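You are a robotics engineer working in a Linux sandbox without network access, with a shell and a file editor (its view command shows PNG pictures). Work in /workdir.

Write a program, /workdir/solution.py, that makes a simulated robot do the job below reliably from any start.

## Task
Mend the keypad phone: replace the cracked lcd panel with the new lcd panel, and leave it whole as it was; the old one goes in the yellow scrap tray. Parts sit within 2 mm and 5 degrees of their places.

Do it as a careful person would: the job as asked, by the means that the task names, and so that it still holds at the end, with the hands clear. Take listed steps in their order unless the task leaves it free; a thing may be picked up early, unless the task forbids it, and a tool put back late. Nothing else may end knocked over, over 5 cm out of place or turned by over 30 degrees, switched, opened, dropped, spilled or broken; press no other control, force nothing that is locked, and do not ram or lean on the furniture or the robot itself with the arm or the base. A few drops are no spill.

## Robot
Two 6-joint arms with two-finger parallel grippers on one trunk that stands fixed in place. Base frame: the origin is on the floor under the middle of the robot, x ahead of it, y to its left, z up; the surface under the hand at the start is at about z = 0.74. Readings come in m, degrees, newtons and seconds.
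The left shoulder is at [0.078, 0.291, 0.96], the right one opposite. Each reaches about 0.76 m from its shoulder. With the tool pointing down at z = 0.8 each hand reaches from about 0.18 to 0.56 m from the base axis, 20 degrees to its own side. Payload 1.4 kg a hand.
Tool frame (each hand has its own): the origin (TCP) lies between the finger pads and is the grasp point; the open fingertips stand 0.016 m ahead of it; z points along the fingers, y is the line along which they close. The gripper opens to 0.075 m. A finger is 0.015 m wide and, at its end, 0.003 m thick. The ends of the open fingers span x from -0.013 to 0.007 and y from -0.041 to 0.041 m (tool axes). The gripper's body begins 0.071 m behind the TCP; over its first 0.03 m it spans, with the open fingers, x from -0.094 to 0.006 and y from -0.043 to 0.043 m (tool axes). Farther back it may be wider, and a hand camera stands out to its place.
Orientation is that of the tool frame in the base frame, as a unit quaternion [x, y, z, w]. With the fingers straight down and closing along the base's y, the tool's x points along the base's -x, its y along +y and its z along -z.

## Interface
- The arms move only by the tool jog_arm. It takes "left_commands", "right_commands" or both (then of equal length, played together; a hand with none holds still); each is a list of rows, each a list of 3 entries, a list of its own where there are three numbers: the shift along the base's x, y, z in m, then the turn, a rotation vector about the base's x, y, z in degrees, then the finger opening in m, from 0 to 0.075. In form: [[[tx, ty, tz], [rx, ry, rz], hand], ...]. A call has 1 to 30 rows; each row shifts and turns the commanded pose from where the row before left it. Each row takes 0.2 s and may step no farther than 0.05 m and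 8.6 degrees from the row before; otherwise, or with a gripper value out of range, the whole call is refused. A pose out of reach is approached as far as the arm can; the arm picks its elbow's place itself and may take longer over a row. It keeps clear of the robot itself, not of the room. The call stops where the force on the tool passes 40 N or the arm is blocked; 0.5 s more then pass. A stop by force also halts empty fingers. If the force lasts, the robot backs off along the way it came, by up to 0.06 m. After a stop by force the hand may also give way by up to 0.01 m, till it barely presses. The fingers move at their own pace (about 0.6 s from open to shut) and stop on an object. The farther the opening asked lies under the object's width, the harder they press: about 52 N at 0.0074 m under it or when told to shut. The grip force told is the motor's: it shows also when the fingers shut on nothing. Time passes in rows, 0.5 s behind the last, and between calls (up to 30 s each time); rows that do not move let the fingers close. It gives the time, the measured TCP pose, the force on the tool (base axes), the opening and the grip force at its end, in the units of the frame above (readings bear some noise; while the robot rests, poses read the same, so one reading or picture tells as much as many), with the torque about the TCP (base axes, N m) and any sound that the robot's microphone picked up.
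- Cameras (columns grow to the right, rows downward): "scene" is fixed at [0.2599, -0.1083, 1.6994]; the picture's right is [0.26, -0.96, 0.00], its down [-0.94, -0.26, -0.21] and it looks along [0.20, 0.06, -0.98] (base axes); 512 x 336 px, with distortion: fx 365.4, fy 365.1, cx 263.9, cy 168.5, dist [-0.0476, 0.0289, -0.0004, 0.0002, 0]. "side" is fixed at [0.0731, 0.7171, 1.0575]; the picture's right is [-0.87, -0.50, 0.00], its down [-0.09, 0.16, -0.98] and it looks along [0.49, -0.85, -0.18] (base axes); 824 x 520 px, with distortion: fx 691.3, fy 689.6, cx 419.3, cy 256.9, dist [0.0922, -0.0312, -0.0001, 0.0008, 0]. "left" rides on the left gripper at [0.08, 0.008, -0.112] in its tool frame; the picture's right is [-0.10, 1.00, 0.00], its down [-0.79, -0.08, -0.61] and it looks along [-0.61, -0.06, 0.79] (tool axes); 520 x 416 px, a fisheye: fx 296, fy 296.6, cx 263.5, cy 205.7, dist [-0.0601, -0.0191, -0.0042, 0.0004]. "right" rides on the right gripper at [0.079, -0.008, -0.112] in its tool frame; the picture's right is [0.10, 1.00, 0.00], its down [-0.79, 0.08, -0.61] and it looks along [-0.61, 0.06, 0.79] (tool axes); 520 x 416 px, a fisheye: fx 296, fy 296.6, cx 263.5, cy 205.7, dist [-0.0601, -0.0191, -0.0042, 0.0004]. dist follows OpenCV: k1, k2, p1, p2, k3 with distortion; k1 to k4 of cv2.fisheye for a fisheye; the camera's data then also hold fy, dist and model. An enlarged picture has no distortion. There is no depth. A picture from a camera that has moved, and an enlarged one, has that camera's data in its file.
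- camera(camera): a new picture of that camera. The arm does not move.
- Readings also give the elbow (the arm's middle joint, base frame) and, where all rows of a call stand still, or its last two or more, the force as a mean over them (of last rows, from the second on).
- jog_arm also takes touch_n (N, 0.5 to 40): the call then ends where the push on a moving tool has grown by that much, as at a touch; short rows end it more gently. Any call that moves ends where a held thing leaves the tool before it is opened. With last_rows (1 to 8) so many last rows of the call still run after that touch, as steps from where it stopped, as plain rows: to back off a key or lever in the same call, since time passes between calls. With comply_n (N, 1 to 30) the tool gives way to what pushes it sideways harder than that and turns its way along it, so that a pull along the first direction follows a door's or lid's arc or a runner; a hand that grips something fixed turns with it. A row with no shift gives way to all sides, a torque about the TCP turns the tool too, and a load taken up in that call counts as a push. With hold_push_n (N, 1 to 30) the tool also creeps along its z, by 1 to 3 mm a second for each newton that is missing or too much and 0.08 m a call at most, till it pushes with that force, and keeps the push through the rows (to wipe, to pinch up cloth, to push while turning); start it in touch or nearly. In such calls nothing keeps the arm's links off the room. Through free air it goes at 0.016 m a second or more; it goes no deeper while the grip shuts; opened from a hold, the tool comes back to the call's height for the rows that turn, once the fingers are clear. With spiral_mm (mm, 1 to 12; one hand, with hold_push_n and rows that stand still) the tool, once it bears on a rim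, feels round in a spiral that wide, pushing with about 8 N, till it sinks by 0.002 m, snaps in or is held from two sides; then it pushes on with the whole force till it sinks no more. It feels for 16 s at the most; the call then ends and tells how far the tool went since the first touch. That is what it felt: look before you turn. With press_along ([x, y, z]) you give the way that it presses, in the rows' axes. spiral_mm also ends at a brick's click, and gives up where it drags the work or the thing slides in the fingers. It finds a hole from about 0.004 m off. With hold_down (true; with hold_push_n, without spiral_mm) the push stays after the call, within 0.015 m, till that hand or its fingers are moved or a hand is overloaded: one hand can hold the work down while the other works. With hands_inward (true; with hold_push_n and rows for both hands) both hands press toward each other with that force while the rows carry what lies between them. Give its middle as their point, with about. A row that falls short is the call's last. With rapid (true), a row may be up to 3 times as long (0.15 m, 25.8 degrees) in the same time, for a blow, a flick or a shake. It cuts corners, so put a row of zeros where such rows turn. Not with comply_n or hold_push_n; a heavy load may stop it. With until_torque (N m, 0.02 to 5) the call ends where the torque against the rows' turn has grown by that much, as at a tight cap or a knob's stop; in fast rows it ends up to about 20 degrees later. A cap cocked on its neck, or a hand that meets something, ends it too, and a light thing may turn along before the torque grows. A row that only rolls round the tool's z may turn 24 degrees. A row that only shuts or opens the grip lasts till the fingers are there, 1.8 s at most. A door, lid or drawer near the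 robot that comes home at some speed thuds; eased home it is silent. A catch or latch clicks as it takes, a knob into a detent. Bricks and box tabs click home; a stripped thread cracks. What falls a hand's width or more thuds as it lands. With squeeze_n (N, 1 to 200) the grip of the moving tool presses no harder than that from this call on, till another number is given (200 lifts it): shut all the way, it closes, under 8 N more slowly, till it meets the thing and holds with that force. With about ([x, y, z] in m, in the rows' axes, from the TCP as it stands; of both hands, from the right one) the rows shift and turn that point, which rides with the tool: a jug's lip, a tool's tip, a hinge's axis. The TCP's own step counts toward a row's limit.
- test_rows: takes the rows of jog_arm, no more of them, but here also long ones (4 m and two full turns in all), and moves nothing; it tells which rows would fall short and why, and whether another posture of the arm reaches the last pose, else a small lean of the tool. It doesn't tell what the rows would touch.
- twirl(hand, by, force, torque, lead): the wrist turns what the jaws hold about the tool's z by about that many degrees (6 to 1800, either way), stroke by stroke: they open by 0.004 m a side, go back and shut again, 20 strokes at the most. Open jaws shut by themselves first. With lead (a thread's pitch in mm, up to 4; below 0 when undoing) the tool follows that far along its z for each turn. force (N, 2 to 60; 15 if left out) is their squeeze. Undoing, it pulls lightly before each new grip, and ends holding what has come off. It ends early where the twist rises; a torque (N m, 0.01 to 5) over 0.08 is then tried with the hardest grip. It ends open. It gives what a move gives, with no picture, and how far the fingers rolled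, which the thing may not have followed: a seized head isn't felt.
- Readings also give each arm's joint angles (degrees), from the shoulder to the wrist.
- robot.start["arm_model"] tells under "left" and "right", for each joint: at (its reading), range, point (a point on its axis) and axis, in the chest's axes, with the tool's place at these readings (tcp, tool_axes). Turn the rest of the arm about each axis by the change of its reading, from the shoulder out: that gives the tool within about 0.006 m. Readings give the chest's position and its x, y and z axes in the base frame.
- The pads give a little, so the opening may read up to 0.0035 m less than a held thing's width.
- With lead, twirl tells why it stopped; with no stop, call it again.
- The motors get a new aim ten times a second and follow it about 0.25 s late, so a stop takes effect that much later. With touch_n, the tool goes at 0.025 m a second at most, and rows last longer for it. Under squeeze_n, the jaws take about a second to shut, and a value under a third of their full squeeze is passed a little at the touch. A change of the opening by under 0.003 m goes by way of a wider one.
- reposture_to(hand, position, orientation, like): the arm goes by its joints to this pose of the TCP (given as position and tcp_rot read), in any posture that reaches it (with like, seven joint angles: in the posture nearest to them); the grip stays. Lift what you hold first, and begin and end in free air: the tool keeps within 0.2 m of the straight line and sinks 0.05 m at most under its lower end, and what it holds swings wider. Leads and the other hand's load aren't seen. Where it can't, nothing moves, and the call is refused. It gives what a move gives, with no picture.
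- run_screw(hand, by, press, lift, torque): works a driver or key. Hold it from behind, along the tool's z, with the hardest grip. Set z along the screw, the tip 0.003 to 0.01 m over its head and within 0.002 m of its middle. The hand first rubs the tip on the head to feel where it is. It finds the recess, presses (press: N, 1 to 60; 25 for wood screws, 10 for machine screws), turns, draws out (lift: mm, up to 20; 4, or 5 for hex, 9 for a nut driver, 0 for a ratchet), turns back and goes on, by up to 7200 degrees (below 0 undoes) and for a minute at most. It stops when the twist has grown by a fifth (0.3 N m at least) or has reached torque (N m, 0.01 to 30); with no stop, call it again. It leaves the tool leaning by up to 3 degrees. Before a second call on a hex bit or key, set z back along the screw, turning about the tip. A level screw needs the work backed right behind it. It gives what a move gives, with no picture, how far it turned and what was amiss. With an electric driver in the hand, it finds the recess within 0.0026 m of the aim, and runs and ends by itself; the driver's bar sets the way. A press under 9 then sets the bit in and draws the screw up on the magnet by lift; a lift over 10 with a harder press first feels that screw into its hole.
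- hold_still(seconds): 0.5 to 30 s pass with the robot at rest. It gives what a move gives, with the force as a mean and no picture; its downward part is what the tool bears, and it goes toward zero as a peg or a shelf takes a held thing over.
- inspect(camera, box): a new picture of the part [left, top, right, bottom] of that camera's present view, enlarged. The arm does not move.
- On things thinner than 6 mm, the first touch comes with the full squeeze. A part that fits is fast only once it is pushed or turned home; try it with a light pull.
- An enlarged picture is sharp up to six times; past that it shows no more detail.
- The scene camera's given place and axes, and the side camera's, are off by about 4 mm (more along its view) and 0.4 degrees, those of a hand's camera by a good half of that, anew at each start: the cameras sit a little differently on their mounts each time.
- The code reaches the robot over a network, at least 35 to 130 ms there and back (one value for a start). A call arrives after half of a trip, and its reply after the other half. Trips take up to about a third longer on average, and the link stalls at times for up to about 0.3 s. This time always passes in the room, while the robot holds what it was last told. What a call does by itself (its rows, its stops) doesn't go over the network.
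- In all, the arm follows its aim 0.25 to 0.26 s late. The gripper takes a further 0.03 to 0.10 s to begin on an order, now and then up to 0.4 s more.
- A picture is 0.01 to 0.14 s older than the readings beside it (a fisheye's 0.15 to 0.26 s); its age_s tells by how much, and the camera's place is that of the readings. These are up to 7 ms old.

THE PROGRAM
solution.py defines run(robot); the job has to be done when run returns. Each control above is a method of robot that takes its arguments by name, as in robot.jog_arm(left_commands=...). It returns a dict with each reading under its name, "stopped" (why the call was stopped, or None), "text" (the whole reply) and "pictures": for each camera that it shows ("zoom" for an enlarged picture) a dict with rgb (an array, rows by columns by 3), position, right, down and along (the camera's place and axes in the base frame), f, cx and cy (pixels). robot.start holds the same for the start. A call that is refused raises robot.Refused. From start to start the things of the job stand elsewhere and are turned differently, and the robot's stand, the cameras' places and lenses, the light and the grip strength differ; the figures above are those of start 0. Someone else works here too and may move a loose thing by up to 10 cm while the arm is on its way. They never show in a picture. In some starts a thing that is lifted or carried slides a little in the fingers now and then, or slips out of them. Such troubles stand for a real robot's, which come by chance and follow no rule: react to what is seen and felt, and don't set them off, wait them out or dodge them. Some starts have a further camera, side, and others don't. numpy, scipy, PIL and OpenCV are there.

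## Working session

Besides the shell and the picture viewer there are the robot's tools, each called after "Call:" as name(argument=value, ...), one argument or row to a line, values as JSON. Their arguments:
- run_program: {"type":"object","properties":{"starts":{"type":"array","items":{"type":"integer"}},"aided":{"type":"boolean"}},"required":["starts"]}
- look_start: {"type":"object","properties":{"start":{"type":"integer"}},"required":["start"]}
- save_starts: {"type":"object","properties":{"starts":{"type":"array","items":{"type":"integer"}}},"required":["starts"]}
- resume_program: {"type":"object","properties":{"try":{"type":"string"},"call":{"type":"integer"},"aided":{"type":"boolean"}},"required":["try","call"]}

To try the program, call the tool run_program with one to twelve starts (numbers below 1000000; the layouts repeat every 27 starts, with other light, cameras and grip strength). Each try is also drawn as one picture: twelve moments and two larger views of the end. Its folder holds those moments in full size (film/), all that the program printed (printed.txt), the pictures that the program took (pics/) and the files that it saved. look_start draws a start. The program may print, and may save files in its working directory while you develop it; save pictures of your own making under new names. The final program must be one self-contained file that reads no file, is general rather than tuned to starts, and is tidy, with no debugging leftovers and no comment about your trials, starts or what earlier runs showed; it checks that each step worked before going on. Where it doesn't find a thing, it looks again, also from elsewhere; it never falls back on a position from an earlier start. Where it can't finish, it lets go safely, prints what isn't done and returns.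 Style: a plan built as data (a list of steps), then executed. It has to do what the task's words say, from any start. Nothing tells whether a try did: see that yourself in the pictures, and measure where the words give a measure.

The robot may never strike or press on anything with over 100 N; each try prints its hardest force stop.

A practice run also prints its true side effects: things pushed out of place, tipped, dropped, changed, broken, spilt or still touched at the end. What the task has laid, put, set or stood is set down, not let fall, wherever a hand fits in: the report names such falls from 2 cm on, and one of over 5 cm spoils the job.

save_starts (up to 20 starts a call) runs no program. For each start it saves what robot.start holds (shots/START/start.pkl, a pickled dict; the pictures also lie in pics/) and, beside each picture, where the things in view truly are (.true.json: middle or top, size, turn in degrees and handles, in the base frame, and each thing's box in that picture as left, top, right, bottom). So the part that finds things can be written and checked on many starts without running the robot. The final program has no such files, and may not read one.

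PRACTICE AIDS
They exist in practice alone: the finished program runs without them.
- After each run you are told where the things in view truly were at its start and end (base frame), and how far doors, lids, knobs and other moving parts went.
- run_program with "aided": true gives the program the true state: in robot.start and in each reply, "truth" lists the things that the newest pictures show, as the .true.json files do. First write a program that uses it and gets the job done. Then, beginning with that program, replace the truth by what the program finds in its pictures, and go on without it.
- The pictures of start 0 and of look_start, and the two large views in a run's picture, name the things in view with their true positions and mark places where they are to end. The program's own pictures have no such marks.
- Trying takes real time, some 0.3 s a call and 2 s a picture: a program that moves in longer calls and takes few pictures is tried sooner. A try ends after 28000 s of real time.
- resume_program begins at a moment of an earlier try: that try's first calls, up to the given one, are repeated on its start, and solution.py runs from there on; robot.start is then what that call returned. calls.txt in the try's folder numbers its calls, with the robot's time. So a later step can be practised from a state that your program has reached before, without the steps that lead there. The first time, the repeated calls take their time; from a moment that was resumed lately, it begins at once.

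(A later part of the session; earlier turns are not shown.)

```bash
cd /workdir; cat src/a_geom.py src/b_vision.py
```

```text
import copy
import itertools
import time
from dataclasses import dataclass, replace

import cv2
import numpy as np
from scipy.ndimage import gaussian_filter1d
from scipy.spatial.transform import Rotation

cv2.setNumThreads(1)


# ---------------------------------------------------------------- geometry (mm, 4 x 4 poses)

def turn(vector):
    """Rotation matrix of a rotation vector in degrees."""
    return cv2.Rodrigues(np.radians(np.asarray(vector, float)))[0]


def turn_of(matrix):
    return np.degrees(Rotation.from_matrix(matrix[:3, :3]).as_rotvec())


def frame(place=(0, 0, 0), axes=None):
    pose = np.eye(4)
    pose[:3, 3] = place
    if axes is not None:
        pose[:3, :3] = axes
    return pose


def shift(x=0.0, y=0.0, z=0.0):
    return frame((x, y, z))


def spin(x=0.0, y=0.0, z=0.0):
    return frame(axes=turn((x, y, z)))


def nudged(step):
    return frame(step[:3], turn(step[3:]))


def inverse(pose):
    return frame(-pose[:3, :3].T @ pose[:3, 3], pose[:3, :3].T)


def carry(pose, points):
    return np.asarray(points, float) @ pose[:3, :3].T + pose[:3, 3]


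def gap(goal, pose):
    """The shift and the turn, in the outer axes, that lead from pose to goal."""
    return np.r_[goal[:3, 3] - pose[:3, 3], turn_of(goal[:3, :3] @ pose[:3, :3].T)]


def moved(pose, step):
    return frame(pose[:3, 3] + step[:3], turn(step[3:]) @ pose[:3, :3])


def heading(pose):
    return np.degrees(np.arctan2(pose[1, 0], pose[0, 0]))


def tilt(pose):
    return np.degrees(np.arccos(np.clip(pose[2, 2], -1, 1)))


def level(pose):
    return frame(pose[:3, 3], turn((0, 0, heading(pose))))


def squared(axes):
    u, _, v = np.linalg.svd(np.array(axes, float))
    return u @ v


def pointing(place, azimuth, lean):
    """Fingers down, the tool's x toward azimuth, the fingertips tipped that way by lean."""
    return frame(place, turn((0, 0, azimuth)) @ np.diag([1.0, -1, -1]) @ turn((0, lean, 0)))


def corners(low, high):
    return np.array(list(itertools.product(*zip(low, high))), float)


# ---------------------------------------------------------------- pictures

class Picture:
    def __init__(self, data, pose=None):
        self.rgb = np.asarray(data["rgb"], np.float32)
        self.size = np.array(self.rgb.shape[1::-1])
        self.focal = np.array([data["f"], data.get("fy", data["f"])])
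        self.centre = np.array([data["cx"], data["cy"]])
        self.lens, self.dist = data.get("model"), data.get("dist")
        axes = squared(np.array([data["right"], data["down"], data["along"]]).T)
        self.pose = frame(np.array(data["position"]) * 1000, axes) if pose is None else pose

    def pixels(self, seen):
        """Pixels of points given in the camera's frame."""
        flat = seen[:, :2] / np.maximum(seen[:, 2:], 1e-3)
        if self.lens == "fisheye":
            radius = np.hypot(seen[:, 0], seen[:, 1]) + 1e-9
            angle = np.arctan2(radius, seen[:, 2])
            bent = angle * np.polyval([*self.dist[::-1], 1], angle ** 2)
            flat = seen[:, :2] * (bent / radius)[:, None]
        elif self.lens:
            k1, k2, _, _, k3 = self.dist
            flat = flat * np.polyval([k3, k2, k1, 1], np.minimum((flat ** 2).sum(1), 1.5))[:, None]
        return flat * self.focal + self.centre

    def project(self, points):
        return self.pixels(carry(inverse(self.pose), points))

    def holds(self, pixels, margin=3):
        return ((pixels > margin) & (pixels < self.size - 1 - margin)).all(1)

    def sample(self, pixels):
        pixels = pixels.astype(np.float32)
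        return cv2.remap(self.rgb, pixels[..., 0], pixels[..., 1], cv2.INTER_LINEAR, borderMode=cv2.BORDER_REPLICATE)

    def box_round(self, points, margin, least=0):
        pixels = self.project(points)
        margin = max(margin, (least - np.ptp(pixels, axis=0).max()) / 2)
        low = np.clip(pixels.min(0) - margin, 0, self.size - 30)
        high = np.clip(pixels.max(0) + margin, low + 30, self.size)
        return [int(v) for v in (*low, *high)]


class Outline:
    """Points on a thing's edges, each with the edge's direction and its outward side."""

    def __init__(self, points, along, outward, slack):
        self.points, self.along, self.outward = (np.array(v, float) for v in (points, along, outward))
        self.slack = np.broadcast_to(slack, len(self.points))

    def __add__(self, other):
        return Outline(*(np.concatenate([a, b]) for a, b in zip(vars(self).values(), vars(other).values())))

    def only(self, chosen):
        return Outline(*(v[chosen] for v in vars(self).values()))

    def at(self, pose):
        axes = pose[:3, :3].T
        return Outline(carry(pose, self.points), self.along @ axes, self.outward @ axes, self.slack)


def flat_outline(points, outward, z, slack):
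    outward = np.c_[np.array(outward, float), np.zeros(len(points))]
    return Outline(np.c_[np.array(points, float), np.full(len(points), z)], np.cross((0, 0, 1), outward), outward, slack)


def rectangle(xs, ys, z, radius=0.0, pitch=4.0, sides="nsew", slack=0.1):
    """The rim of a level face. slack tells how far the wall under it may face the camera."""
    points, outward = [], []
    inset = max(radius, 0.7)
    for side, normal, edge, span in (("s", (0, -1), ys[0], xs), ("n", (0, 1), ys[1], xs),
                                     ("w", (-1, 0), xs[0], ys), ("e", (1, 0), xs[1], ys)):
        if side in sides:
            count = max(2, round((span[1] - span[0] - 2 * inset) / pitch))
            for t in np.linspace(span[0] + inset, span[1] - inset, 2 * count + 1)[1::2]:
                points.append((t, edge) if side in "ns" else (edge, t))
                outward.append(normal)
    for i, j in itertools.product((0, 1), repeat=2):
        if radius > 2 and "we"[i] in sides and "sn"[j] in sides:
            sign = np.array([2 * i - 1, 2 * j - 1])
            for angle in np.radians((15, 45, 75)):
                normal = sign * (np.cos(angle), np.sin(angle))
                points.append((xs[i], ys[j]) + radius * (normal - sign))
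                outward.append(normal)
    return flat_outline(points, outward, z, slack)


def foot(xs, ys, z, radius=0.0, pitch=4.0):
    """The lower rim of upright walls, which shows only where they face the camera."""
    rim = rectangle(xs, ys, z, radius, pitch)
    return Outline(rim.points, rim.along, -rim.outward, -0.1)


def ellipse(x, y, z, a, b, count=12):
    angles = np.arange(count) * 2 * np.pi / count
    round_ = np.c_[np.cos(angles), np.sin(angles)]
    normals = round_ / (a, b)
    return flat_outline((x, y) + round_ * (a, b), normals / np.linalg.norm(normals, axis=1)[:, None], z, 1.0)


def circle(x, y, z, radius, count=12):
    return ellipse(x, y, z, radius, radius, count)


def screened(eye, points, blocks):
    """Which points lie behind one of the blocks (pose, low corner, high corner) as seen from eye."""
    hidden = np.zeros(len(points), bool)
    for pose, low, high in blocks:
        start = carry(inverse(pose), points)
        way = carry(inverse(pose), eye) - start + 1e-9
        near, far = (low - start) / way, (high - start) / way
        enter, leave = np.minimum(near, far).max(1), np.maximum(near, far).min(1)
        hidden |= (enter < leave) & (enter > 0.002) & (enter < 1)
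    return hidden


def find_edges(picture, pixels, normals, reach):
    """How far along each normal the likeliest colour edge lies, and how strong it is."""
    steps = np.arange(-reach - 2, reach + 2.01, 0.25)
    line = pixels[:, None] + normals[:, None] * steps[None, :, None]
    across = normals[:, None, ::-1] * (-1.5, 1.5)
    profile = sum(picture.sample(line + k * across) for k in (-1, 0, 1)) / 3
    slope = 4 * np.linalg.norm(gaussian_filter1d(profile, 2.5, axis=1, order=1), axis=2)
    peak = np.zeros(slope.shape, bool)
    peak[:, 8:-8] = (slope[:, 8:-8] >= slope[:, 7:-9]) & (slope[:, 8:-8] > slope[:, 9:-7])
    best = np.clip((peak * np.sqrt(slope) * np.exp(-0.5 * (steps / reach) ** 2)).argmax(1), 1, len(steps) - 2)
    rows = np.arange(len(pixels))
    before, at, after = (slope[rows, best + k] for k in (-1, 0, 1))
    between = np.clip(0.5 * (before - after) / np.minimum(before - 2 * at + after, -1e-6), -1, 1)
    return steps[best] + 0.25 * between, at * peak[rows, best]


class Shape:
    """An outline and the boxes (low corner, high corner) of the same thing that can hide parts of it."""

    def __init__(self, outline, boxes=()):
        self.outline, self.boxes = outline, list(boxes)

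    def __add__(self, other):
        return Shape(self.outline + other.outline, self.boxes + other.boxes)

    def behind(self, others):
        return Shape(self.outline, self.boxes + [box for other in others for box in other.boxes])

    def at(self, pose):
        """The shape after a shift."""
        return Shape(self.outline.at(pose), [carry(pose, box) for box in self.boxes])

    def blocks(self, pose):
        return [(pose, low, high) for low, high in self.boxes]

    def seen(self, picture, pose, blocks):
        """The outline's points that show in the picture, their pixels and the edges' normals there."""
        placed, eye = self.outline.at(pose), picture.pose[:3, 3]
        sight = eye - placed.points
        facing = (sight * placed.outward).sum(1) / np.linalg.norm(sight, axis=1)
        pixels = picture.project(placed.points)
        shown = (facing < placed.slack) & picture.holds(pixels) & ~screened(eye, placed.points, [*blocks, *self.blocks(pose)])
        tangents = picture.project(placed.points + 0.05 * placed.along) - pixels
        normals = tangents[:, ::-1] * (1, -1) / (np.linalg.norm(tangents, axis=1)[:, None] + 1e-9)
        return self.outline.points[shown], pixels[shown], normals[shown]


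class Fit:
    """A pose, the share and count of outline points that lie on edges, and the pose's uncertainty."""

    def __init__(self, pose, share=0.0, count=0, spread=np.full(6, 99.0)):
        self.pose, self.share, self.count, self.spread = pose, share, count, spread


LOOSE = (30, 30, 30, 15, 15, 15)


def track(picture, shape, pose, reaches=(12, 8, 5, 3, 2, 2), blocks=(), doubt=LOOSE, prior=None):
    """Fits a shape to the picture's edges, starting from pose. doubt is how far it may be from prior."""
    prior = pose if prior is None else prior
    view = inverse(picture.pose)
    firmness = 0.5 / np.array(doubt, float)
    for reach in reaches:
        points, pixels, normals = shape.seen(picture, pose, blocks)
        if len(points) < 8:
            return Fit(pose)
        offsets, strength = find_edges(picture, pixels, normals, reach)
        edges = pixels + normals * offsets[:, None]

        def misfit(trial):
            return ((picture.pixels(carry(view @ trial, points)) - edges) * normals).sum(1)

        errors = misfit(pose)
        slopes = np.array([(misfit(pose @ nudged(0.01 * axis)) - errors) / 0.01 for axis in np.eye(6)]).T
        away = inverse(prior) @ pose
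        away = np.r_[away[:3, 3], turn_of(away)]
        step = np.zeros(6)
        for scale in np.geomspace(reach, max(0.3, reach / 6), 6):
            weights = (strength > 3) / (1 + ((errors + slopes @ step) / scale) ** 2)
            normal = slopes.T @ (slopes * weights[:, None]) + np.diag(firmness ** 2)
            step = -np.linalg.solve(normal, slopes.T @ (weights * errors) + firmness ** 2 * away)
        pose = pose @ nudged(step)
    good = (np.abs(misfit(pose)) < 0.7) & (strength > 3)
    return Fit(pose, good.mean(), good.sum(), 0.5 * np.sqrt(np.diag(np.linalg.inv(normal))))


def edge_field(picture, blur):
    """For each pixel, the cosine and sine of twice the edge normal's angle, scaled by how clear the edge is."""
    image = cv2.GaussianBlur(picture.rgb, (0, 0), 1.0)
    gx, gy = (cv2.Sobel(image, -1, *order, scale=1 / 8) for order in ((1, 0), (0, 1)))
    xx, yy, xy = ((a * b).sum(2) for a, b in ((gx, gx), (gy, gy), (gx, gy)))
    return cv2.GaussianBlur(np.dstack([xx - yy, 2 * xy]) / (xx + yy + 25)[..., None], (0, 0), blur)


def sweep(picture, shape, poses, span, blocks=(), keep=4):
    """The level shifts of the poses, up to span, that lay the outline best on the picture's edges."""
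    scale = picture.focal[0] / np.linalg.norm(poses[0][:3, 3] - picture.pose[:3, 3])
    pitch = max(3 / scale, span / 20)
    field = edge_field(picture, 0.7 * pitch * scale)
    steps = np.arange(-round(span / pitch), round(span / pitch) + 1) * pitch
    shifts = np.array([(x, y, 0) for x in steps for y in steps])
    found = []
    for pose in poses:
        points, _, normals = shape.seen(picture, pose, blocks)
        if len(points) < 8:
            continue
        pixels = picture.project((carry(pose, points) + shifts[:, None]).reshape(-1, 3)).reshape(len(shifts), -1, 2)
        values = cv2.remap(field, *np.moveaxis(pixels.astype(np.float32), 2, 0), cv2.INTER_LINEAR)
        doubled = np.c_[normals[:, 0] ** 2 - normals[:, 1] ** 2, 2 * normals[:, 0] * normals[:, 1]]
        scores = (values * doubled).sum(2).mean(1).reshape(len(steps), -1).astype(np.float32)
        peaks = np.flatnonzero(scores >= cv2.dilate(scores, np.ones((3, 3))))
        found += [(scores.flat[peak], shift(*shifts[peak]) @ pose) for peak in peaks]
    return [pose for _, pose in sorted(found, key=lambda item: -item[0])[:keep]]


def about(pose, turns=(0,), lifts=(0,)):
    return [shift(z=lift) @ pose @ spin(z=angle) for angle in turns for lift in lifts]


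def locate(picture, shape, guesses, span, blocks=(), doubt=LOOSE, keep=4, enough=0.85):
    """The best fit of a shape within span of one of the guessed poses."""
    best = Fit(guesses[0])
    for guess, reaches in itertools.product(sweep(picture, shape, guesses, span, blocks, keep), ((5, 3), (12, 8, 5, 3))):
        fit = track(picture, shape, guess, reaches + (3, 2, 2), blocks, doubt)
        if fit.count > best.count:
            best = fit
        if best.share > enough:
            break
    return best


def refit(picture, shape, pose, blocks, doubt, span):
    """The fit of a shape that should be very near pose, but may have slid within span."""
    fit = max((track(picture, shape, pose, reaches + (3, 3, 2, 2), blocks, doubt) for reaches in ((5,), (12, 8, 5))), key=lambda each: each.share)
    if fit.share > 0.8:
        return fit
    wide = locate(picture, shape, about(pose, (0, -5, 5), (0, -3)), span, blocks, 4 * np.array(doubt), keep=6)
    return max(fit, wide, key=lambda each: each.share)
```

```bash
cd /workdir; cat src/c_shapes.py src/d_arm.py
```

```text
# ---------------------------------------------------------------- shapes (mm)
# The holder's frame stands on the bench under the middle of the phone: x across it, y toward the keypad end.

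HOLDER = Shape(rectangle((-33.55, 33.55), (-87.55, 87.55), 8, 5.8, 5, slack=0.5)
               + rectangle((-13, 13), (-70, -58), 25.9, pitch=2.5, sides="swe")
               + rectangle((-13, 13), (58, 70), 25.9, pitch=2.5, sides="nwe")
               + circle(-25, -78, 9.8, 4) + circle(25, -78, 9.8, 4) + circle(-25, 78, 9.8, 4) + circle(25, 78, 9.8, 4),
               [((-24.3, -57.3, 23), (24.3, 57.3, 26.5)), ((-12.8, -69.8, 9), (12.8, 69.8, 25.5)), ((-7, -88, 12), (7, -70, 28)),
                ((-33, -87, 0), (33, 87, 7.5))])
OPEN_FRONT = Shape(rectangle((-17.97, 17.97), (4.16, 46.16), 27.95, slack=0.2) + rectangle((-24, 24), (-57, 57), 26.4, 7.3, slack=0.05))

# A loose thing's frame lies in the middle of its underside.
COVER_SHAPE = Shape(rectangle((-24, 24), (-57, 57), 5.55, 7.3) + circle(0, -18.78, 5.55, 4.7, 16)
                    + rectangle((-7, 7), (-42.9, -32.65), 5.55, pitch=1.8, sides="ns", slack=1)
                    + rectangle((-17, 17), (-56.5, 0), 5.55, sides="s", slack=1), [((-24, -57, 0), (24, 57, 5.4))])
HOUSING_SHAPE = Shape(rectangle((-24, 24), (-57, 57), 7.2, 7.3) + rectangle((-21.7, 21.7), (-55, -7.4), 11.2, 5.2, sides="nwe")
                      + circle(0, -18.95, 11.2, 2.96) + rectangle((-17.05, 17.05), (-1.9, 46.2), 11, pitch=3, slack=1)
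                      + rectangle((-18.7, 18.7), (46.3, 55.3), 10.1, pitch=3, sides="n"),
                      [((-23.8, -56.8, 0), (23.8, 56.8, 7)), ((-21.5, -54.8, 6), (21.5, -7.7, 10.9)), ((-16.8, -8, 6), (16.8, 54, 10))])
BOARD_SHAPE = Shape(rectangle((-21.2, 21.2), (-54.4, 54.4), 1, 4.5, slack=0.3)
                    + rectangle((-14.05, 11.9), (-4.7, 10.15), 2, pitch=2.5, slack=0.3)
                    + rectangle((-17.05, 16.8), (14.3, 44.1), 2, pitch=3, slack=0.3) + ellipse(0, -38, 5.2, 8.05, 5.55, 20),
                    [((-21.2, -54.4, -0.2), (21.2, 54.4, 0.8))])
PANEL_SHAPE = Shape(rectangle((-17.52, 17.52), (-23, 23), 3.1, pitch=2.5) + foot((-17.5, 17.5), (-23, 23), 0, pitch=4)
                    + rectangle((-17.52, 17.52), (-23, 23), 3.1, pitch=4, sides="s", slack=1)
                    + rectangle((-10, 10), (11, 23), 3.2, pitch=2, sides="swe", slack=1), [((-17.5, -23, 0), (17.5, 23, 3))])
GREEN_DOT = Shape(circle(0, -10.57, 3.2, 6, 28))
TRAY_SHAPE = Shape(rectangle((-45, 45), (-55, 55), 24, 10, 50) + rectangle((-45, 45), (-55, 55), 0, 10, 50),
                   [((-45, -55, 0), (45, 55, 4)), ((-45, -55, 0), (-38, 55, 24)), ((38, -55, 0), (45, 55, 24)),
                    ((-45, -55, 0), (45, -48, 24)), ((-45, 48, 0), (45, 55, 24))])

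# A finger's outline as its hand's camera sees it: (tool x, distance outside the opening, tool z), from the tool's end.
FINGER_LINES = (((4.0, 0.18, 0), (-3.0, 0.18, 0), 4), ((-7.7, 0.18, -3.25), (-16.7, 0.15, -13.5), 8),
                ((6.35, 3.15, -3.15), (6.25, 7.2, -26), 10), ((6.4, 8.7, -30.9), (6.5, 12.9, -41.1), 8),
                ((6.1, 1.2, -0.2), (6.1, 2.0, -0.2), 3))
TCP_TO_TIP = shift(z=16)


def finger_shape(opening):
    points, along = [], []
    for side, (start, end, count) in itertools.product((-1, 1), FINGER_LINES):
        start, end = (np.array([x, side * (opening / 2 + out), z]) for x, out, z in (start, end))
        points += list(np.linspace(start, end, count))
        along += [(end - start) / np.linalg.norm(end - start)] * count
    return Shape(Outline(points, along, np.zeros((len(points), 3)), 1.0))


def finger_hull(shut, opening):
    """Points on the fingers' skin while they close from opening to shut."""
    return np.array([(x, side * y, z) for z, back, thick in ((0, -3, 2), (-4, -8, 3), (-13, -17, 5), (-26, -27, 7), (-41, -42, 13))
                     for x in np.linspace(back, 6, 6) for y in np.linspace(shut / 2 + 3, opening / 2 + thick, 4) for side in (-1, 1)])


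def hand_blocks(tip, opening):
    """Boxes round the fingers and the gripper's body."""
    blocks = [(tip, (-110, -60, -130), (9, 60, -72))]
    for side, (back, thick, low, high) in itertools.product(
            (-1, 1), ((-12, 5, -7, 1), (-21, 7, -17, -7), (-33, 10, -30, -17), (-55, 16, -45, -30), (-95, 26, -75, -45))):
        ys = sorted((side * (opening / 2 - 0.7), side * (opening / 2 + thick)))
        blocks.append((tip, (back, ys[0], low), (7.5, ys[1], high)))
    return blocks


# ---------------------------------------------------------------- the arms

class Trouble(Exception):
    """A step did not work."""


JOINTS = [0, 1, 3, 4, 5, 6]
SHOULDER, WRIST, ROLL = np.eye(6)[[1, 3, 5]]
STIFFNESS = np.array([1400, 1400, 1400, 175, 175, 175])
LAG = np.array([0.45, 1.5, 0.7, 0.9, 0.8, 0.7])
KICK = np.array([0.9, 2.7, 1.4, 1.5, 1.4, 1.0])
PULSE_GAIN = np.array([0.5, 1.0, 0.8, 0.6, 0.5, 0.5])
PULSE_SCATTER = np.array([0.04, 0.25, 0.3, 0.12, 0.06, 0.06])
COMFORT = np.array([[-140, -60, 33, -70, 30, -116], [165, 110, 146, 81, 150, 116]])
# The readings are truest with the arm straight ahead. How far they are likely off: six joints (degrees), then a shift (mm).
STRAIGHT_AHEAD = np.array([0, 45, 75, 60, 90, 0])
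LIKELY_ERRORS = np.array([0.6, 0.6, 0.9, 4, 1.7, 1.6, 5, 5, 1.5])


class Arm:
    """One arm. Poses are those of the point between the fingertips, corrected by what the camera has shown."""

    def __init__(self, robot, side):
        self.robot, self.side = robot, side
        start = robot.start
        model = start["arm_model"][side]
        chest = frame(np.array(start["chest position"]) * 1000, np.array(start["chest axes"]).T)
        self.home = np.array(model["at"])[JOINTS]
        self.limits = np.array(model["range"])[JOINTS]
        self.pivots = carry(chest, np.array(model["point"])[JOINTS] * 1000)
        axes = np.array(model["axis"])[JOINTS] @ chest[:3, :3].T
        self.axes = axes / np.linalg.norm(axes, axis=1)[:, None]
        self.shoulder = self.pivots[0]
        self.home_tip = chest @ frame(np.array(model["tcp"]) * 1000, squared(np.array(model["tool_axes"]).T)) @ TCP_TO_TIP
        self.lens = Picture(start["pictures"][side])
        self.mount = inverse(self.home_tip) @ self.lens.pose
        self.assume(np.zeros(9))
        self.lag, self.kick, self.bias = LAG.copy(), KICK.copy(), np.zeros(6)
        self.heard, self.stopped = "", False
        self.read(start)
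        self.aim = self.joints.copy()
        self.opening = self.width

    def forward(self, joints):
        """The tip's pose and its change with each joint."""
        pose, pivots, axes = np.eye(4), [], []
        for pivot, axis, angle in zip(self.pivots, self.axes, joints - self.home):
            pivots.append(carry(pose, pivot))
            axes.append(pose[:3, :3] @ axis)
            rotation = turn(axis * angle)
            pose = pose @ frame(pivot - rotation @ pivot, rotation)
        pose = pose @ self.home_tip
        return pose, np.vstack([np.radians(np.cross(axes, pose[:3, 3] - np.array(pivots))).T, np.array(axes).T])

    def assume(self, errors):
        self.errors = errors
        self.drift = shift(*errors[6:] + (self.forward(STRAIGHT_AHEAD)[0] - self.forward(STRAIGHT_AHEAD + errors[:6])[0])[:3, 3])

    def actual(self, joints):
        """As forward, with the readings' errors allowed for."""
        pose, slopes = self.forward(joints + self.errors[:6])
        return self.drift @ pose, slopes

    def solve(self, goal, joints):
        """The joint readings near the given ones that bring the tip to goal, and by how many mm they miss it."""
        weights = np.array([1, 1, 1, 5, 5, 5])
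        for _ in range(20):
            pose, slopes = self.actual(joints)
            error = gap(goal, pose) * weights
            if np.abs(error).max() < 0.02:
                break
            slopes = slopes * weights[:, None]
            step = np.linalg.solve(slopes.T @ slopes + 0.02 * np.eye(6), slopes.T @ error)
            joints = joints + step * min(1, 25 / np.abs(step).max())
            joints[2] = max(joints[2], 12)
        return joints, np.linalg.norm(error)

    def bearing(self, place):
        return np.degrees(np.arctan2(place[1] - self.shoulder[1], place[0] - self.shoulder[0]))

    def posture(self, goal):
        """The joint readings for a pose, and how many degrees they stay inside the range where the arm works well."""
        swing = self.bearing(goal[:3, 3]) - self.bearing(self.home_tip[:3, 3])
        twist = heading(goal) - heading(self.home_tip) - swing
        roll = (self.home[5] + twist * np.sign(self.axes[5, 2]) + 180) % 360 - 180
        joints, miss = self.solve(goal, np.array([self.home[0] + swing * np.sign(self.axes[0, 2]), 45, 75, 65, 90, roll]))
        return joints, min((joints - COMFORT[0]).min(), (COMFORT[1] - joints).min()) - 10 * miss

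    def raised(self, pose, z):
        """The pose at height z or over, drawn toward the shoulder where the arm would be stretched."""
        pose = shift(z=max(0, z - pose[2, 3])) @ pose
        inward = shift(*turn((0, 0, self.bearing(pose[:3, 3]))) @ (-6, 0, 0))
        for _ in range(20):
            if self.posture(pose)[0][2] > 28:
                break
            pose = inward @ pose
        return pose

    def lifted(self, height):
        return self.raised(self.tip, self.tip[2, 3] + height)

    def read(self, reply):
        side = self.side
        coarse = np.array(reply[side + "_joint angles"])[JOINTS]
        tip = frame(np.array(reply[side + "_position"]) * 1000,
                    Rotation.from_quat(reply[side + "_tcp_rot"]).as_matrix()) @ TCP_TO_TIP
        pose, slopes = self.forward(coarse)
        weights = np.array([10, 10, 10, 17, 17, 17])
        system = np.vstack([slopes * weights[:, None], 35 * np.eye(6)])
        self.joints = coarse + np.linalg.lstsq(system, np.r_[gap(tip, pose) * weights, np.zeros(6)], rcond=None)[0]
        self.width = reply[side + "_gripper_width"] * 1000
        self.force = np.array(reply[side + "_contact_force"])
        self.heard += reply.get("heard", "")
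        self.reply, self.moved = reply, True

    @property
    def tip(self):
        return self.actual(self.joints)[0]

    def is_really_at(self, tip):
        """Takes the likeliest errors that explain where the tip is."""
        for _ in range(3):
            pose, slopes = self.actual(self.joints)
            slopes[:3] -= self.forward(STRAIGHT_AHEAD + self.errors[:6])[1][:3]
            slopes = np.c_[slopes, np.eye(6, 3)]
            self.assume(LIKELY_ERRORS * (np.linalg.pinv(slopes * LIKELY_ERRORS) @ (gap(tip, pose) + slopes @ self.errors)))

    def look(self, points=None, margin=12):
        """A picture from the hand's camera, enlarged round the points."""
        self.lens.pose = self.tip @ self.mount
        time.sleep(0.25 * self.moved)
        self.moved = False
        if points is None:
            return Picture(self.robot.camera(camera=self.side)["pictures"][self.side], self.lens.pose)
        reply = self.robot.inspect(camera=self.side, box=self.lens.box_round(points, margin, 190))
        return Picture(reply["pictures"]["zoom"], self.lens.pose)

    def blocks(self):
        return hand_blocks(self.tip, self.width)

    def play(self, aims, **options):
        """Sends joint aims as rows, one each."""
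        to_tcp = inverse(TCP_TO_TIP)
        aims = np.clip(aims, self.limits[:, 0] + 0.3, self.limits[:, 1] - 0.3)
        poses = [self.forward(aim)[0] @ to_tcp for aim in (self.aim, *aims)]
        steps = [gap(after, before) for before, after in zip(poses, poses[1:])]
        rows = [[(step[:3] / 1000).tolist(), step[3:].tolist(), float(np.clip(self.opening, 0, 75)) / 1000] for step in steps]
        for first in range(0, len(rows), 30):
            self.read(self.robot.jog_arm(**{self.side + "_commands": rows[first:first + 30]}, rapid=True, **options))
            self.aim = aims[min(first + 30, len(rows)) - 1]
            if stopped := self.reply["stopped"] or next((text for name, text in self.reply.items() if "out of reach" in name), None):
                self.stopped = True
                raise Trouble(f"the {self.side} arm was stopped: {stopped}")

    @property
    def rest(self):
        """The aims at which the joints stay where they are."""
        return self.joints + self.bias

    def grip(self, opening, rows=1, **options):
        self.opening = opening
        self.play([self.aim] * rows, **options)

    def way(self, start, begin, goal, pace):
        """The poses and joint readings on a swing from start (at the readings begin) to goal, with an even change of height."""
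        end, span = self.posture(goal)[0], goal[:3, 3] - start[:3, 3]
        count = int(max(np.linalg.norm(span) / pace, np.abs(end - begin).max() / 9)) + 1
        for part in np.arange(1, count + 1) / count:
            guess = begin + part * (end - begin)
            pose = self.actual(guess)[0]
            pose[2, 3] = start[2, 3] + part * span[2]
            yield pose, self.solve(pose, guess)[0]

    def go(self, *goals, pace=25.0):
        """Swings through the goals; the joints' friction is allowed for on the way."""
        path = [self.joints]
        for start, goal in zip((self.tip, *goals), goals):
            path += [joints for _, joints in self.way(start, path[-1], goal, pace)]
        slack, slacks = np.zeros(6), []
        for step in np.diff(path, axis=0):
            slack = np.clip(slack + 4 * step / self.lag, -1, 1)
            slacks.append(slack)
        aims = np.array(path) + self.bias + self.lag * [slacks[0], *slacks]
        self.play([*aims, aims[-1], path[-1] + self.bias])
        ahead = np.clip(path[-1] - self.joints, -1, 1) * (np.abs(slack) == 1)
        trace2("   go", path[-1] - self.joints, slack, self.bias, self.lag)
        self.bias = np.clip(self.bias + 0.2 * ahead, -LAG, LAG)
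        self.lag = np.clip(self.lag + 0.2 * slack * ahead, 0.3 * LAG, 2 * LAG)

    def strain(self, force):
        """How far the joints' aims must lie ahead of them for the tip to push with that force (N)."""
        return np.degrees(self.forward(self.joints)[1][:3].T @ np.array(force, float)) / STIFFNESS

    def lowering(self, joints):
        """The shoulder's turn that lowers the tip by a millimetre."""
        return SHOULDER / -self.forward(joints)[1][2, 1]

    def over(self, goal, height):
        """The pose from which the shoulder alone lowers the tip by height onto goal."""
        joints = self.solve(goal, self.joints)[0]
        return self.actual(joints - height * self.lowering(joints))[0]

    def land(self, drop, force=3.0, beyond=8):
        """Lowers the hand by the shoulder alone till it bears on something about drop mm below."""
        rest, per_mm, top = self.rest, self.lowering(self.joints), self.tip[2, 3]
        push = SHOULDER * self.strain((0, 0, -force))
        begin = SHOULDER * self.lag
        for depth in drop + np.arange(0, beyond + 1, 4):
            end = SHOULDER * self.lag + push + depth * per_mm
            self.play([*(rest + np.linspace(begin, end, int((end - begin)[1] / 0.35) + 2)), rest + end])
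            trace("   land", drop, depth, "sank", top - self.tip[2, 3], "ahead", self.aim - self.rest, "lag", self.lag[1], "push", push[1], "F", self.force)
            if (self.aim - self.rest - self.lag - push / 2)[1] > 0:
                return
            begin = end
        raise Trouble(f"the {self.side} hand found nothing to bear on")

    def bear(self, pushes=()):
        """With the hand in touch, plays rows of (force along x, y, z in N, roll in degrees), and eases off."""
        rest = self.rest + SHOULDER * self.lag
        self.play([*(rest + self.strain(push[:3]) + ROLL * push[3] for push in pushes), rest, rest - SHOULDER * self.lag / 2])

    def regain(self):
        """After a stop, makes the commanded pose known again."""
        aim, self.aim, self.stopped = self.rest - SHOULDER * self.lag / 2, self.joints, False
        tcp = self.forward(aim)[0] @ inverse(TCP_TO_TIP)
        try:
            self.read(self.robot.reposture_to(hand=self.side, position=(tcp[:3, 3] / 1000).tolist(), like=self.reply[self.side + "_joint angles"],
                                              orientation=Rotation.from_matrix(tcp[:3, :3]).as_quat().tolist()))
            self.aim = aim
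        except self.robot.Refused as refusal:
            print(refusal)

    def pulse(self, steps):
        """Moves stuck joints by small steps with a short push past their friction."""
        before, rest, signs = self.joints, self.rest, np.sign(steps)
        self.play([rest + signs * self.kick + steps / PULSE_GAIN, rest + steps])
        done = self.joints - before
        stuck = signs * done < 0.3 * np.abs(steps)
        short = (np.clip(0.5 * signs * (steps - done) / PULSE_GAIN, -0.4, 0.3) + 0.04 * KICK * stuck) * np.abs(signs)
        self.kick = np.clip(self.kick + 0.65 * short, 0.4 * KICK, 2 * KICK)
        crept = np.clip(0.3 * done, -0.2, 0.2) * (signs == 0) * (np.abs(done) > 0.15)
        self.bias = np.clip(self.bias + 0.35 * signs * short - crept, -LAG, LAG)
        return done

    def off(self, goal, point=(0, 0, 0)):
        """By how much a point that rides with the tip misses its goal, and its change with each joint, in the goal's axes."""
        pose, slopes = self.actual(self.joints)
        slopes[:3] += np.radians(np.cross(slopes[3:].T, pose[:3, :3] @ point)).T
        axes = np.kron(np.eye(2), goal[:3, :3].T)
        return axes @ gap(goal @ shift(*point), pose @ shift(*point)), axes @ slopes

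    def settle(self, goal, within, point=(0, 0, 0), tries=10):
        """Pulses as few joints as will do till the tip is at goal, within those bounds."""
        for _ in range(tries):
            error, slopes = self.off(goal, point)
            error, slopes = error / within, slopes / np.array(within)[:, None]
            if np.abs(error).max() < 1:
                return
            effect = (slopes ** 2).sum(0)
            plans = []
            for chosen, damping in itertools.product(np.array(list(itertools.product((False, True), repeat=6)))[1:], (1e-2, 2e-3, 3e-4)):
                used, steps = slopes[:, chosen], np.zeros(6)
                steps[chosen] = np.linalg.solve(used.T @ used + np.diag(damping * effect[chosen]), used.T @ error)
                rest = error - slopes @ steps
                scatter = effect @ (PULSE_SCATTER ** 2 * chosen + (0.2 * steps) ** 2)
                plans.append((max(np.abs(rest).max(), 0.8), rest @ rest + 0.3 * scatter, tuple(steps)))
            steps = np.array(min(plans)[2])
            done = self.pulse(steps * min(1, 1.2 / np.abs(steps).max()))
            trace2("   pulse", error * within, steps, done)

    def find_fingers(self):
        """Corrects the camera's place on the hand from the outline of the fingers."""
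        fingers, tip = finger_shape(self.width), self.tip
        picture = self.look(carry(tip, fingers.outline.points), 18)
        fit = locate(picture, fingers, about(tip, lifts=(0, -3, 3)), 8, doubt=(10, 10, 10, 0.1, 0.1, 0.1), keep=6, enough=0.9)
        snap("fingers_" + self.side, picture, tip=tip, width=self.width, fit=fit.pose)
        trace("fingers", self.side, fit.share, gap(inverse(tip) @ fit.pose, np.eye(4)), fit.spread)
        if fit.share > 0.7:
            self.mount = inverse(fit.pose) @ picture.pose
        return fit.share > 0.7
```

```bash
cd /workdir; cat src/e_bench.py src/f_parts.py
```

```text
# ---------------------------------------------------------------- the bench from above, by colour

BENCH_Z = 740.0
CELL = 2.0
GRID = np.stack(np.meshgrid(np.arange(250, 750, CELL), np.arange(-320, 420, CELL), [BENCH_Z], indexing="ij"), -1)[:, :, 0]
BENCH_RGB = np.array([0.28, 0.43, 0.60], np.float32)
# Hue (degrees), saturation and value ranges in a picture balanced on the bench's blue.
COLOURS = {"bench": ((190, 230), (0.3, 1), (0.25, 0.9)), "red": ((-25, 14), (0.35, 1), (0.2, 9)),
           "orange": ((10, 40), (0.28, 1), (0.15, 9)), "yellow": ((32, 62), (0.45, 1), (0.2, 9)),
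           "green": ((100, 175), (0.25, 1), (0.1, 9)), "pale": ((-180, 180), (0, 0.3), (0.3, 9)),
           "white": ((-180, 180), (0, 0.3), (0.6, 9)), "grey": ((-180, 180), (0, 0.35), (0, 0.6)),
           "dark": ((-180, 180), (0, 0.75), (0, 0.42))}


def colours_in(picture, rgb):
    """For each colour, which of these samples from the picture have it."""
    blue = picture.rgb[picture.rgb[..., 2] > 1.15 * picture.rgb[..., 0] + 15]
    gain = BENCH_RGB / np.median(blue, axis=0) if len(blue) > 500 else np.float32(1 / 255)
    hue, saturation, value = np.moveaxis(cv2.cvtColor(rgb * gain, cv2.COLOR_RGB2HSV), 2, 0)
    return {name: ((hue - h[0]) % 360 <= h[1] - h[0]) & (s[0] <= saturation) & (saturation <= s[1]) & (v[0] <= value) & (value <= v[1])
            for name, (h, s, v) in COLOURS.items()}


def colours_at(picture, points):
    return colours_in(picture, picture.sample(picture.project(points.reshape(-1, 3)).reshape(*points.shape[:2], 2)))


def cover_patch(picture, colour, points, pose, span):
    """The level pose near pose at which the hull of a thing's points covers its colour and no bench, and how well it does."""
    colours = colours_in(picture, picture.rgb[::3, ::3])
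    votes = colours[colour].astype(int) - colours["bench"]

    def covered(trial):
        hull = cv2.convexHull((picture.project(carry(trial, points)) * 16 / 3).astype(np.int32))
        return cv2.fillConvexPoly(np.zeros(votes.shape, np.uint8), hull, 1, shift=4) > 0

    for step in np.geomspace(span / 2, 0.5, 16):
        trials = [pose @ shift(x, y) @ spin(z=angle) for x, y, angle in itertools.product((0, -step, step), repeat=3)]
        pose = max(trials, key=lambda trial: votes[covered(trial)].sum())
    inside = covered(pose)
    return Fit(pose, votes[inside].sum() / max(colours[colour].sum(), 0.2 * inside.sum(), 1))


class TopView:
    """What pictures show on a level plane over the bench, cell by cell."""

    def __init__(self, pictures, height=0.0, blocks=()):
        self.known = np.zeros(GRID.shape[:2], bool)
        self.colours = {name: self.known for name in COLOURS}
        points = (GRID + (0, 0, height)).reshape(-1, 3)
        for picture in pictures:
            eye = picture.pose[:3, 3]
            steep = np.hypot(*(points - eye)[:, :2].T) < 1.8 * (eye[2] - points[:, 2])
            shown = steep & picture.holds(picture.project(points), 0)
            shown[shown] = ~screened(eye, points[shown], blocks)
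            fresh = shown.reshape(self.known.shape) & ~self.known
            self.colours = {name: self.colours[name] | (has & fresh)
                            for name, has in colours_at(picture, points.reshape(GRID.shape)).items()}
            self.known = self.known | fresh

    def spots(self, pattern, keep=3):
        """The level poses at which a pattern of (colours, half size, centre) patches fits best, with their scores."""
        reach = int(max(np.hypot(*np.add(half, np.abs(centre))) for _, half, centre in pattern) / CELL) + 1
        cells = np.stack(np.meshgrid(*2 * [np.arange(-reach, reach + 1) * CELL], indexing="ij"), -1)
        layers = [(np.any([self.colours[name] for name in names.split()], axis=0) + 0.4 * ~self.known).astype(np.float32)
                  for names, _, _ in pattern]
        angles, scores = np.arange(0, 360, 7.5), []
        for angle in angles:
            own, covered, score, total = cells @ turn((0, 0, angle))[:2, :2], False, 0.0, 0.0
            for layer, (_, half, centre) in zip(layers, pattern):
                inside = (np.abs(own - centre) <= half).all(2)
                kernel, covered = (inside & ~covered).astype(np.float32), covered | inside
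                weight = float(kernel.sum()) ** 0.3
                match = cv2.filter2D(layer, -1, kernel / kernel.sum(), borderType=cv2.BORDER_CONSTANT)
                score, total = score + weight * np.log(0.05 + 0.95 * match), total + weight
            scores.append(np.exp(score / total))
        best, turns = np.max(scores, axis=0), angles[np.argmax(scores, axis=0)]
        peaks = np.flatnonzero(best >= cv2.dilate(best, np.ones((21, 21))))
        return [(best.flat[peak], frame(GRID.reshape(-1, 3)[peak], turn((0, 0, turns.flat[peak]))))
                for peak in peaks[np.argsort(-best.flat[peaks])[:keep]]]


def cells_of(points):
    return tuple(np.clip(np.round((points - GRID[0, 0])[:, :2] / CELL).astype(int), 0, np.subtract(GRID.shape[:2], 1)).T)


def under(points):
    """The cells under the hull of some points."""
    hull = cv2.convexHull(np.round((points - GRID[0, 0])[:, 1::-1] / CELL).astype(np.int32))
    return cv2.fillConvexPoly(np.zeros(GRID.shape[:2], np.uint8), hull, 1) > 0


# ---------------------------------------------------------------- the things of the job

@dataclass(eq=False)
class Thing:
    name: str
    size: tuple
    pattern: list  # (colours, half size, centre) patches as seen from above; the earlier ones cover the later
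    shape: Shape = None

    def corners(self, pose, margin=0):
        half = np.divide(self.size[:2], 2) + margin
        return carry(pose, corners((*-half, 0), (*half, self.size[2])))


@dataclass
class Hold:
    """How the fingers come to a part."""
    height: float  # of the fingertips over the part's underside
    spare: float  # opening beyond the part's width
    lands: bool  # whether the fingertips are set on what lies beside the part


@dataclass(eq=False)
class Part(Thing):
    seat: np.ndarray = None  # its place in the holder's frame
    play: float = 1.3  # how far its corners may lie beside that place
    squeeze: float = 25.0
    in_phone: Hold = None
    loose: Hold = None
    grips: tuple = ()  # (azimuth, lean) of the hand in the part's frame that suit the phone, the best first
    loose_grips: tuple = ()  # further ones for moves that keep away from the phone
    lead: np.ndarray = None  # where, from its seat, it first touches the phone on its way in
    pushes: tuple = ()  # (force along the holder's x, y, z in N, roll in degrees) that bring it home from there

    def width(self, grip):
        return self.size[1 if grip[0] % 180 == 0 else 0]


def wiggle(down, side, roll, count=8):
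    angles = np.arange(count) * 2 * np.pi / count
    return tuple((side * np.cos(angle), side * np.sin(angle), -down, roll * np.sin(2 * angle)) for angle in angles)


PRESS = tuple((0, 0, -down, 0) for down in (8, 13, 18, 18, 12, 6))
MIDDLE = (0, 0)
PHONE = Thing("phone", (68, 176, 34), [("dark pale", (3, 3), (0, -19)), ("red", (24, 57), MIDDLE),
                                      ("pale dark bench", (34, 88), MIDDLE), ("bench", (60, 110), MIDDLE)], HOLDER)
TRAY = Thing("scrap tray", (90, 110, 24), [("yellow orange pale", (30, 30), MIDDLE), ("yellow", (45, 55), MIDDLE), ("bench dark", (53, 63), MIDDLE)],
             TRAY_SHAPE)
TRAY_FLOOR = 4.0
OVER_PHONE = ((270, 0), (270, 5), (270, 10), (270, 14))
ANY_WAY = ((270, 0), (90, 0), (270, -15), (90, -15))
COVER = Part("cover", (48, 114, 5.55), [("dark pale", (3, 3), (0, -19)), ("red", (24, 57), MIDDLE), ("bench dark", (40, 73), MIDDLE)], COVER_SHAPE,
             seat=shift(z=34), in_phone=Hold(1.4, 27, False), loose=Hold(0, 14, True), grips=OVER_PHONE,
             loose_grips=ANY_WAY, lead=shift(z=2.5), pushes=wiggle(4, 2.5, 1) + PRESS)
HOUSING = replace(COVER, name="rear housing", size=(48, 114, 11.2), shape=HOUSING_SHAPE, seat=shift(z=27), in_phone=Hold(1.7, 27, False),
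                  pattern=[("white", (16, 22), (0, 22)), ("grey", (24, 57), MIDDLE), ("bench", (40, 73), MIDDLE)])
BOARD = Part("board", (42.4, 108.8, 3), [("pale dark red orange", (16, 14), (0, 29)), ("pale dark red orange", (11, 9), (0, -38)),
                                         ("green", (21, 54), MIDDLE), ("bench dark pale", (28, 61), MIDDLE)], BOARD_SHAPE,
             seat=shift(z=28.5), squeeze=15, in_phone=Hold(-2, 3.8, True), loose=Hold(0, 10, True), grips=OVER_PHONE,
             loose_grips=ANY_WAY, lead=shift(z=3), pushes=wiggle(2, 2.5, 1) + ((0, 0, -3, 0),))
FLEX = ("orange red", (9, 5), (0, 17))
ROUND_PANEL = ("bench dark yellow", (23, 28), MIDDLE), ("bench yellow", (42, 48), MIDDLE)
NEW_PANEL = Part("new panel", (35, 46, 3.1), [("green", (4, 4), (0, -10.5)), FLEX, ("pale", (17.5, 23), MIDDLE), *ROUND_PANEL],
                 PANEL_SHAPE + GREEN_DOT, seat=shift(0, -23.88, 25.45), play=0.6, in_phone=Hold(0, 9, True), loose=Hold(0, 14, True),
                 grips=((270, 5), (270, 9), (270, 13), (270, 17)),
                 loose_grips=tuple((azimuth, lean) for lean in (0, -15, -25, -35, -42) for azimuth in (270, 90, 180, 0)),
                 lead=shift(1.7, 1.7, 2.0) @ spin(2.3, -2.2, 0),
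                 pushes=tuple((-side, -side, -down, roll) for side, down, roll in (
                     (1, 1, 0), (1.5, 1, 0), (2, 1, 0), (2.5, 1, 0), (2.5, 1, 0), (2.5, 2.5, 0), (2.5, 3.5, 0.8), (2.5, 3.5, 1.5), (2.5, 3.5, 0),
                     (2.5, 4.5, -0.8), (2.5, 4.5, -1.5), (2.5, 4.5, 0), (2.5, 5.5, 0.8), (2.5, 5.5, 1.5), (2.5, 5.5, 0), (2.5, 6, -1.5), (2.5, 6, 0))))
OLD_PANEL = replace(NEW_PANEL, name="cracked panel", shape=PANEL_SHAPE,
                    pattern=[FLEX, ("pale orange", (4, 4), (0, -10.5)), ("pale orange", (17.5, 23), MIDDLE), *ROUND_PANEL])
PANELS = (OLD_PANEL, NEW_PANEL)
PARTS = (*PANELS, BOARD, HOUSING, COVER)
```

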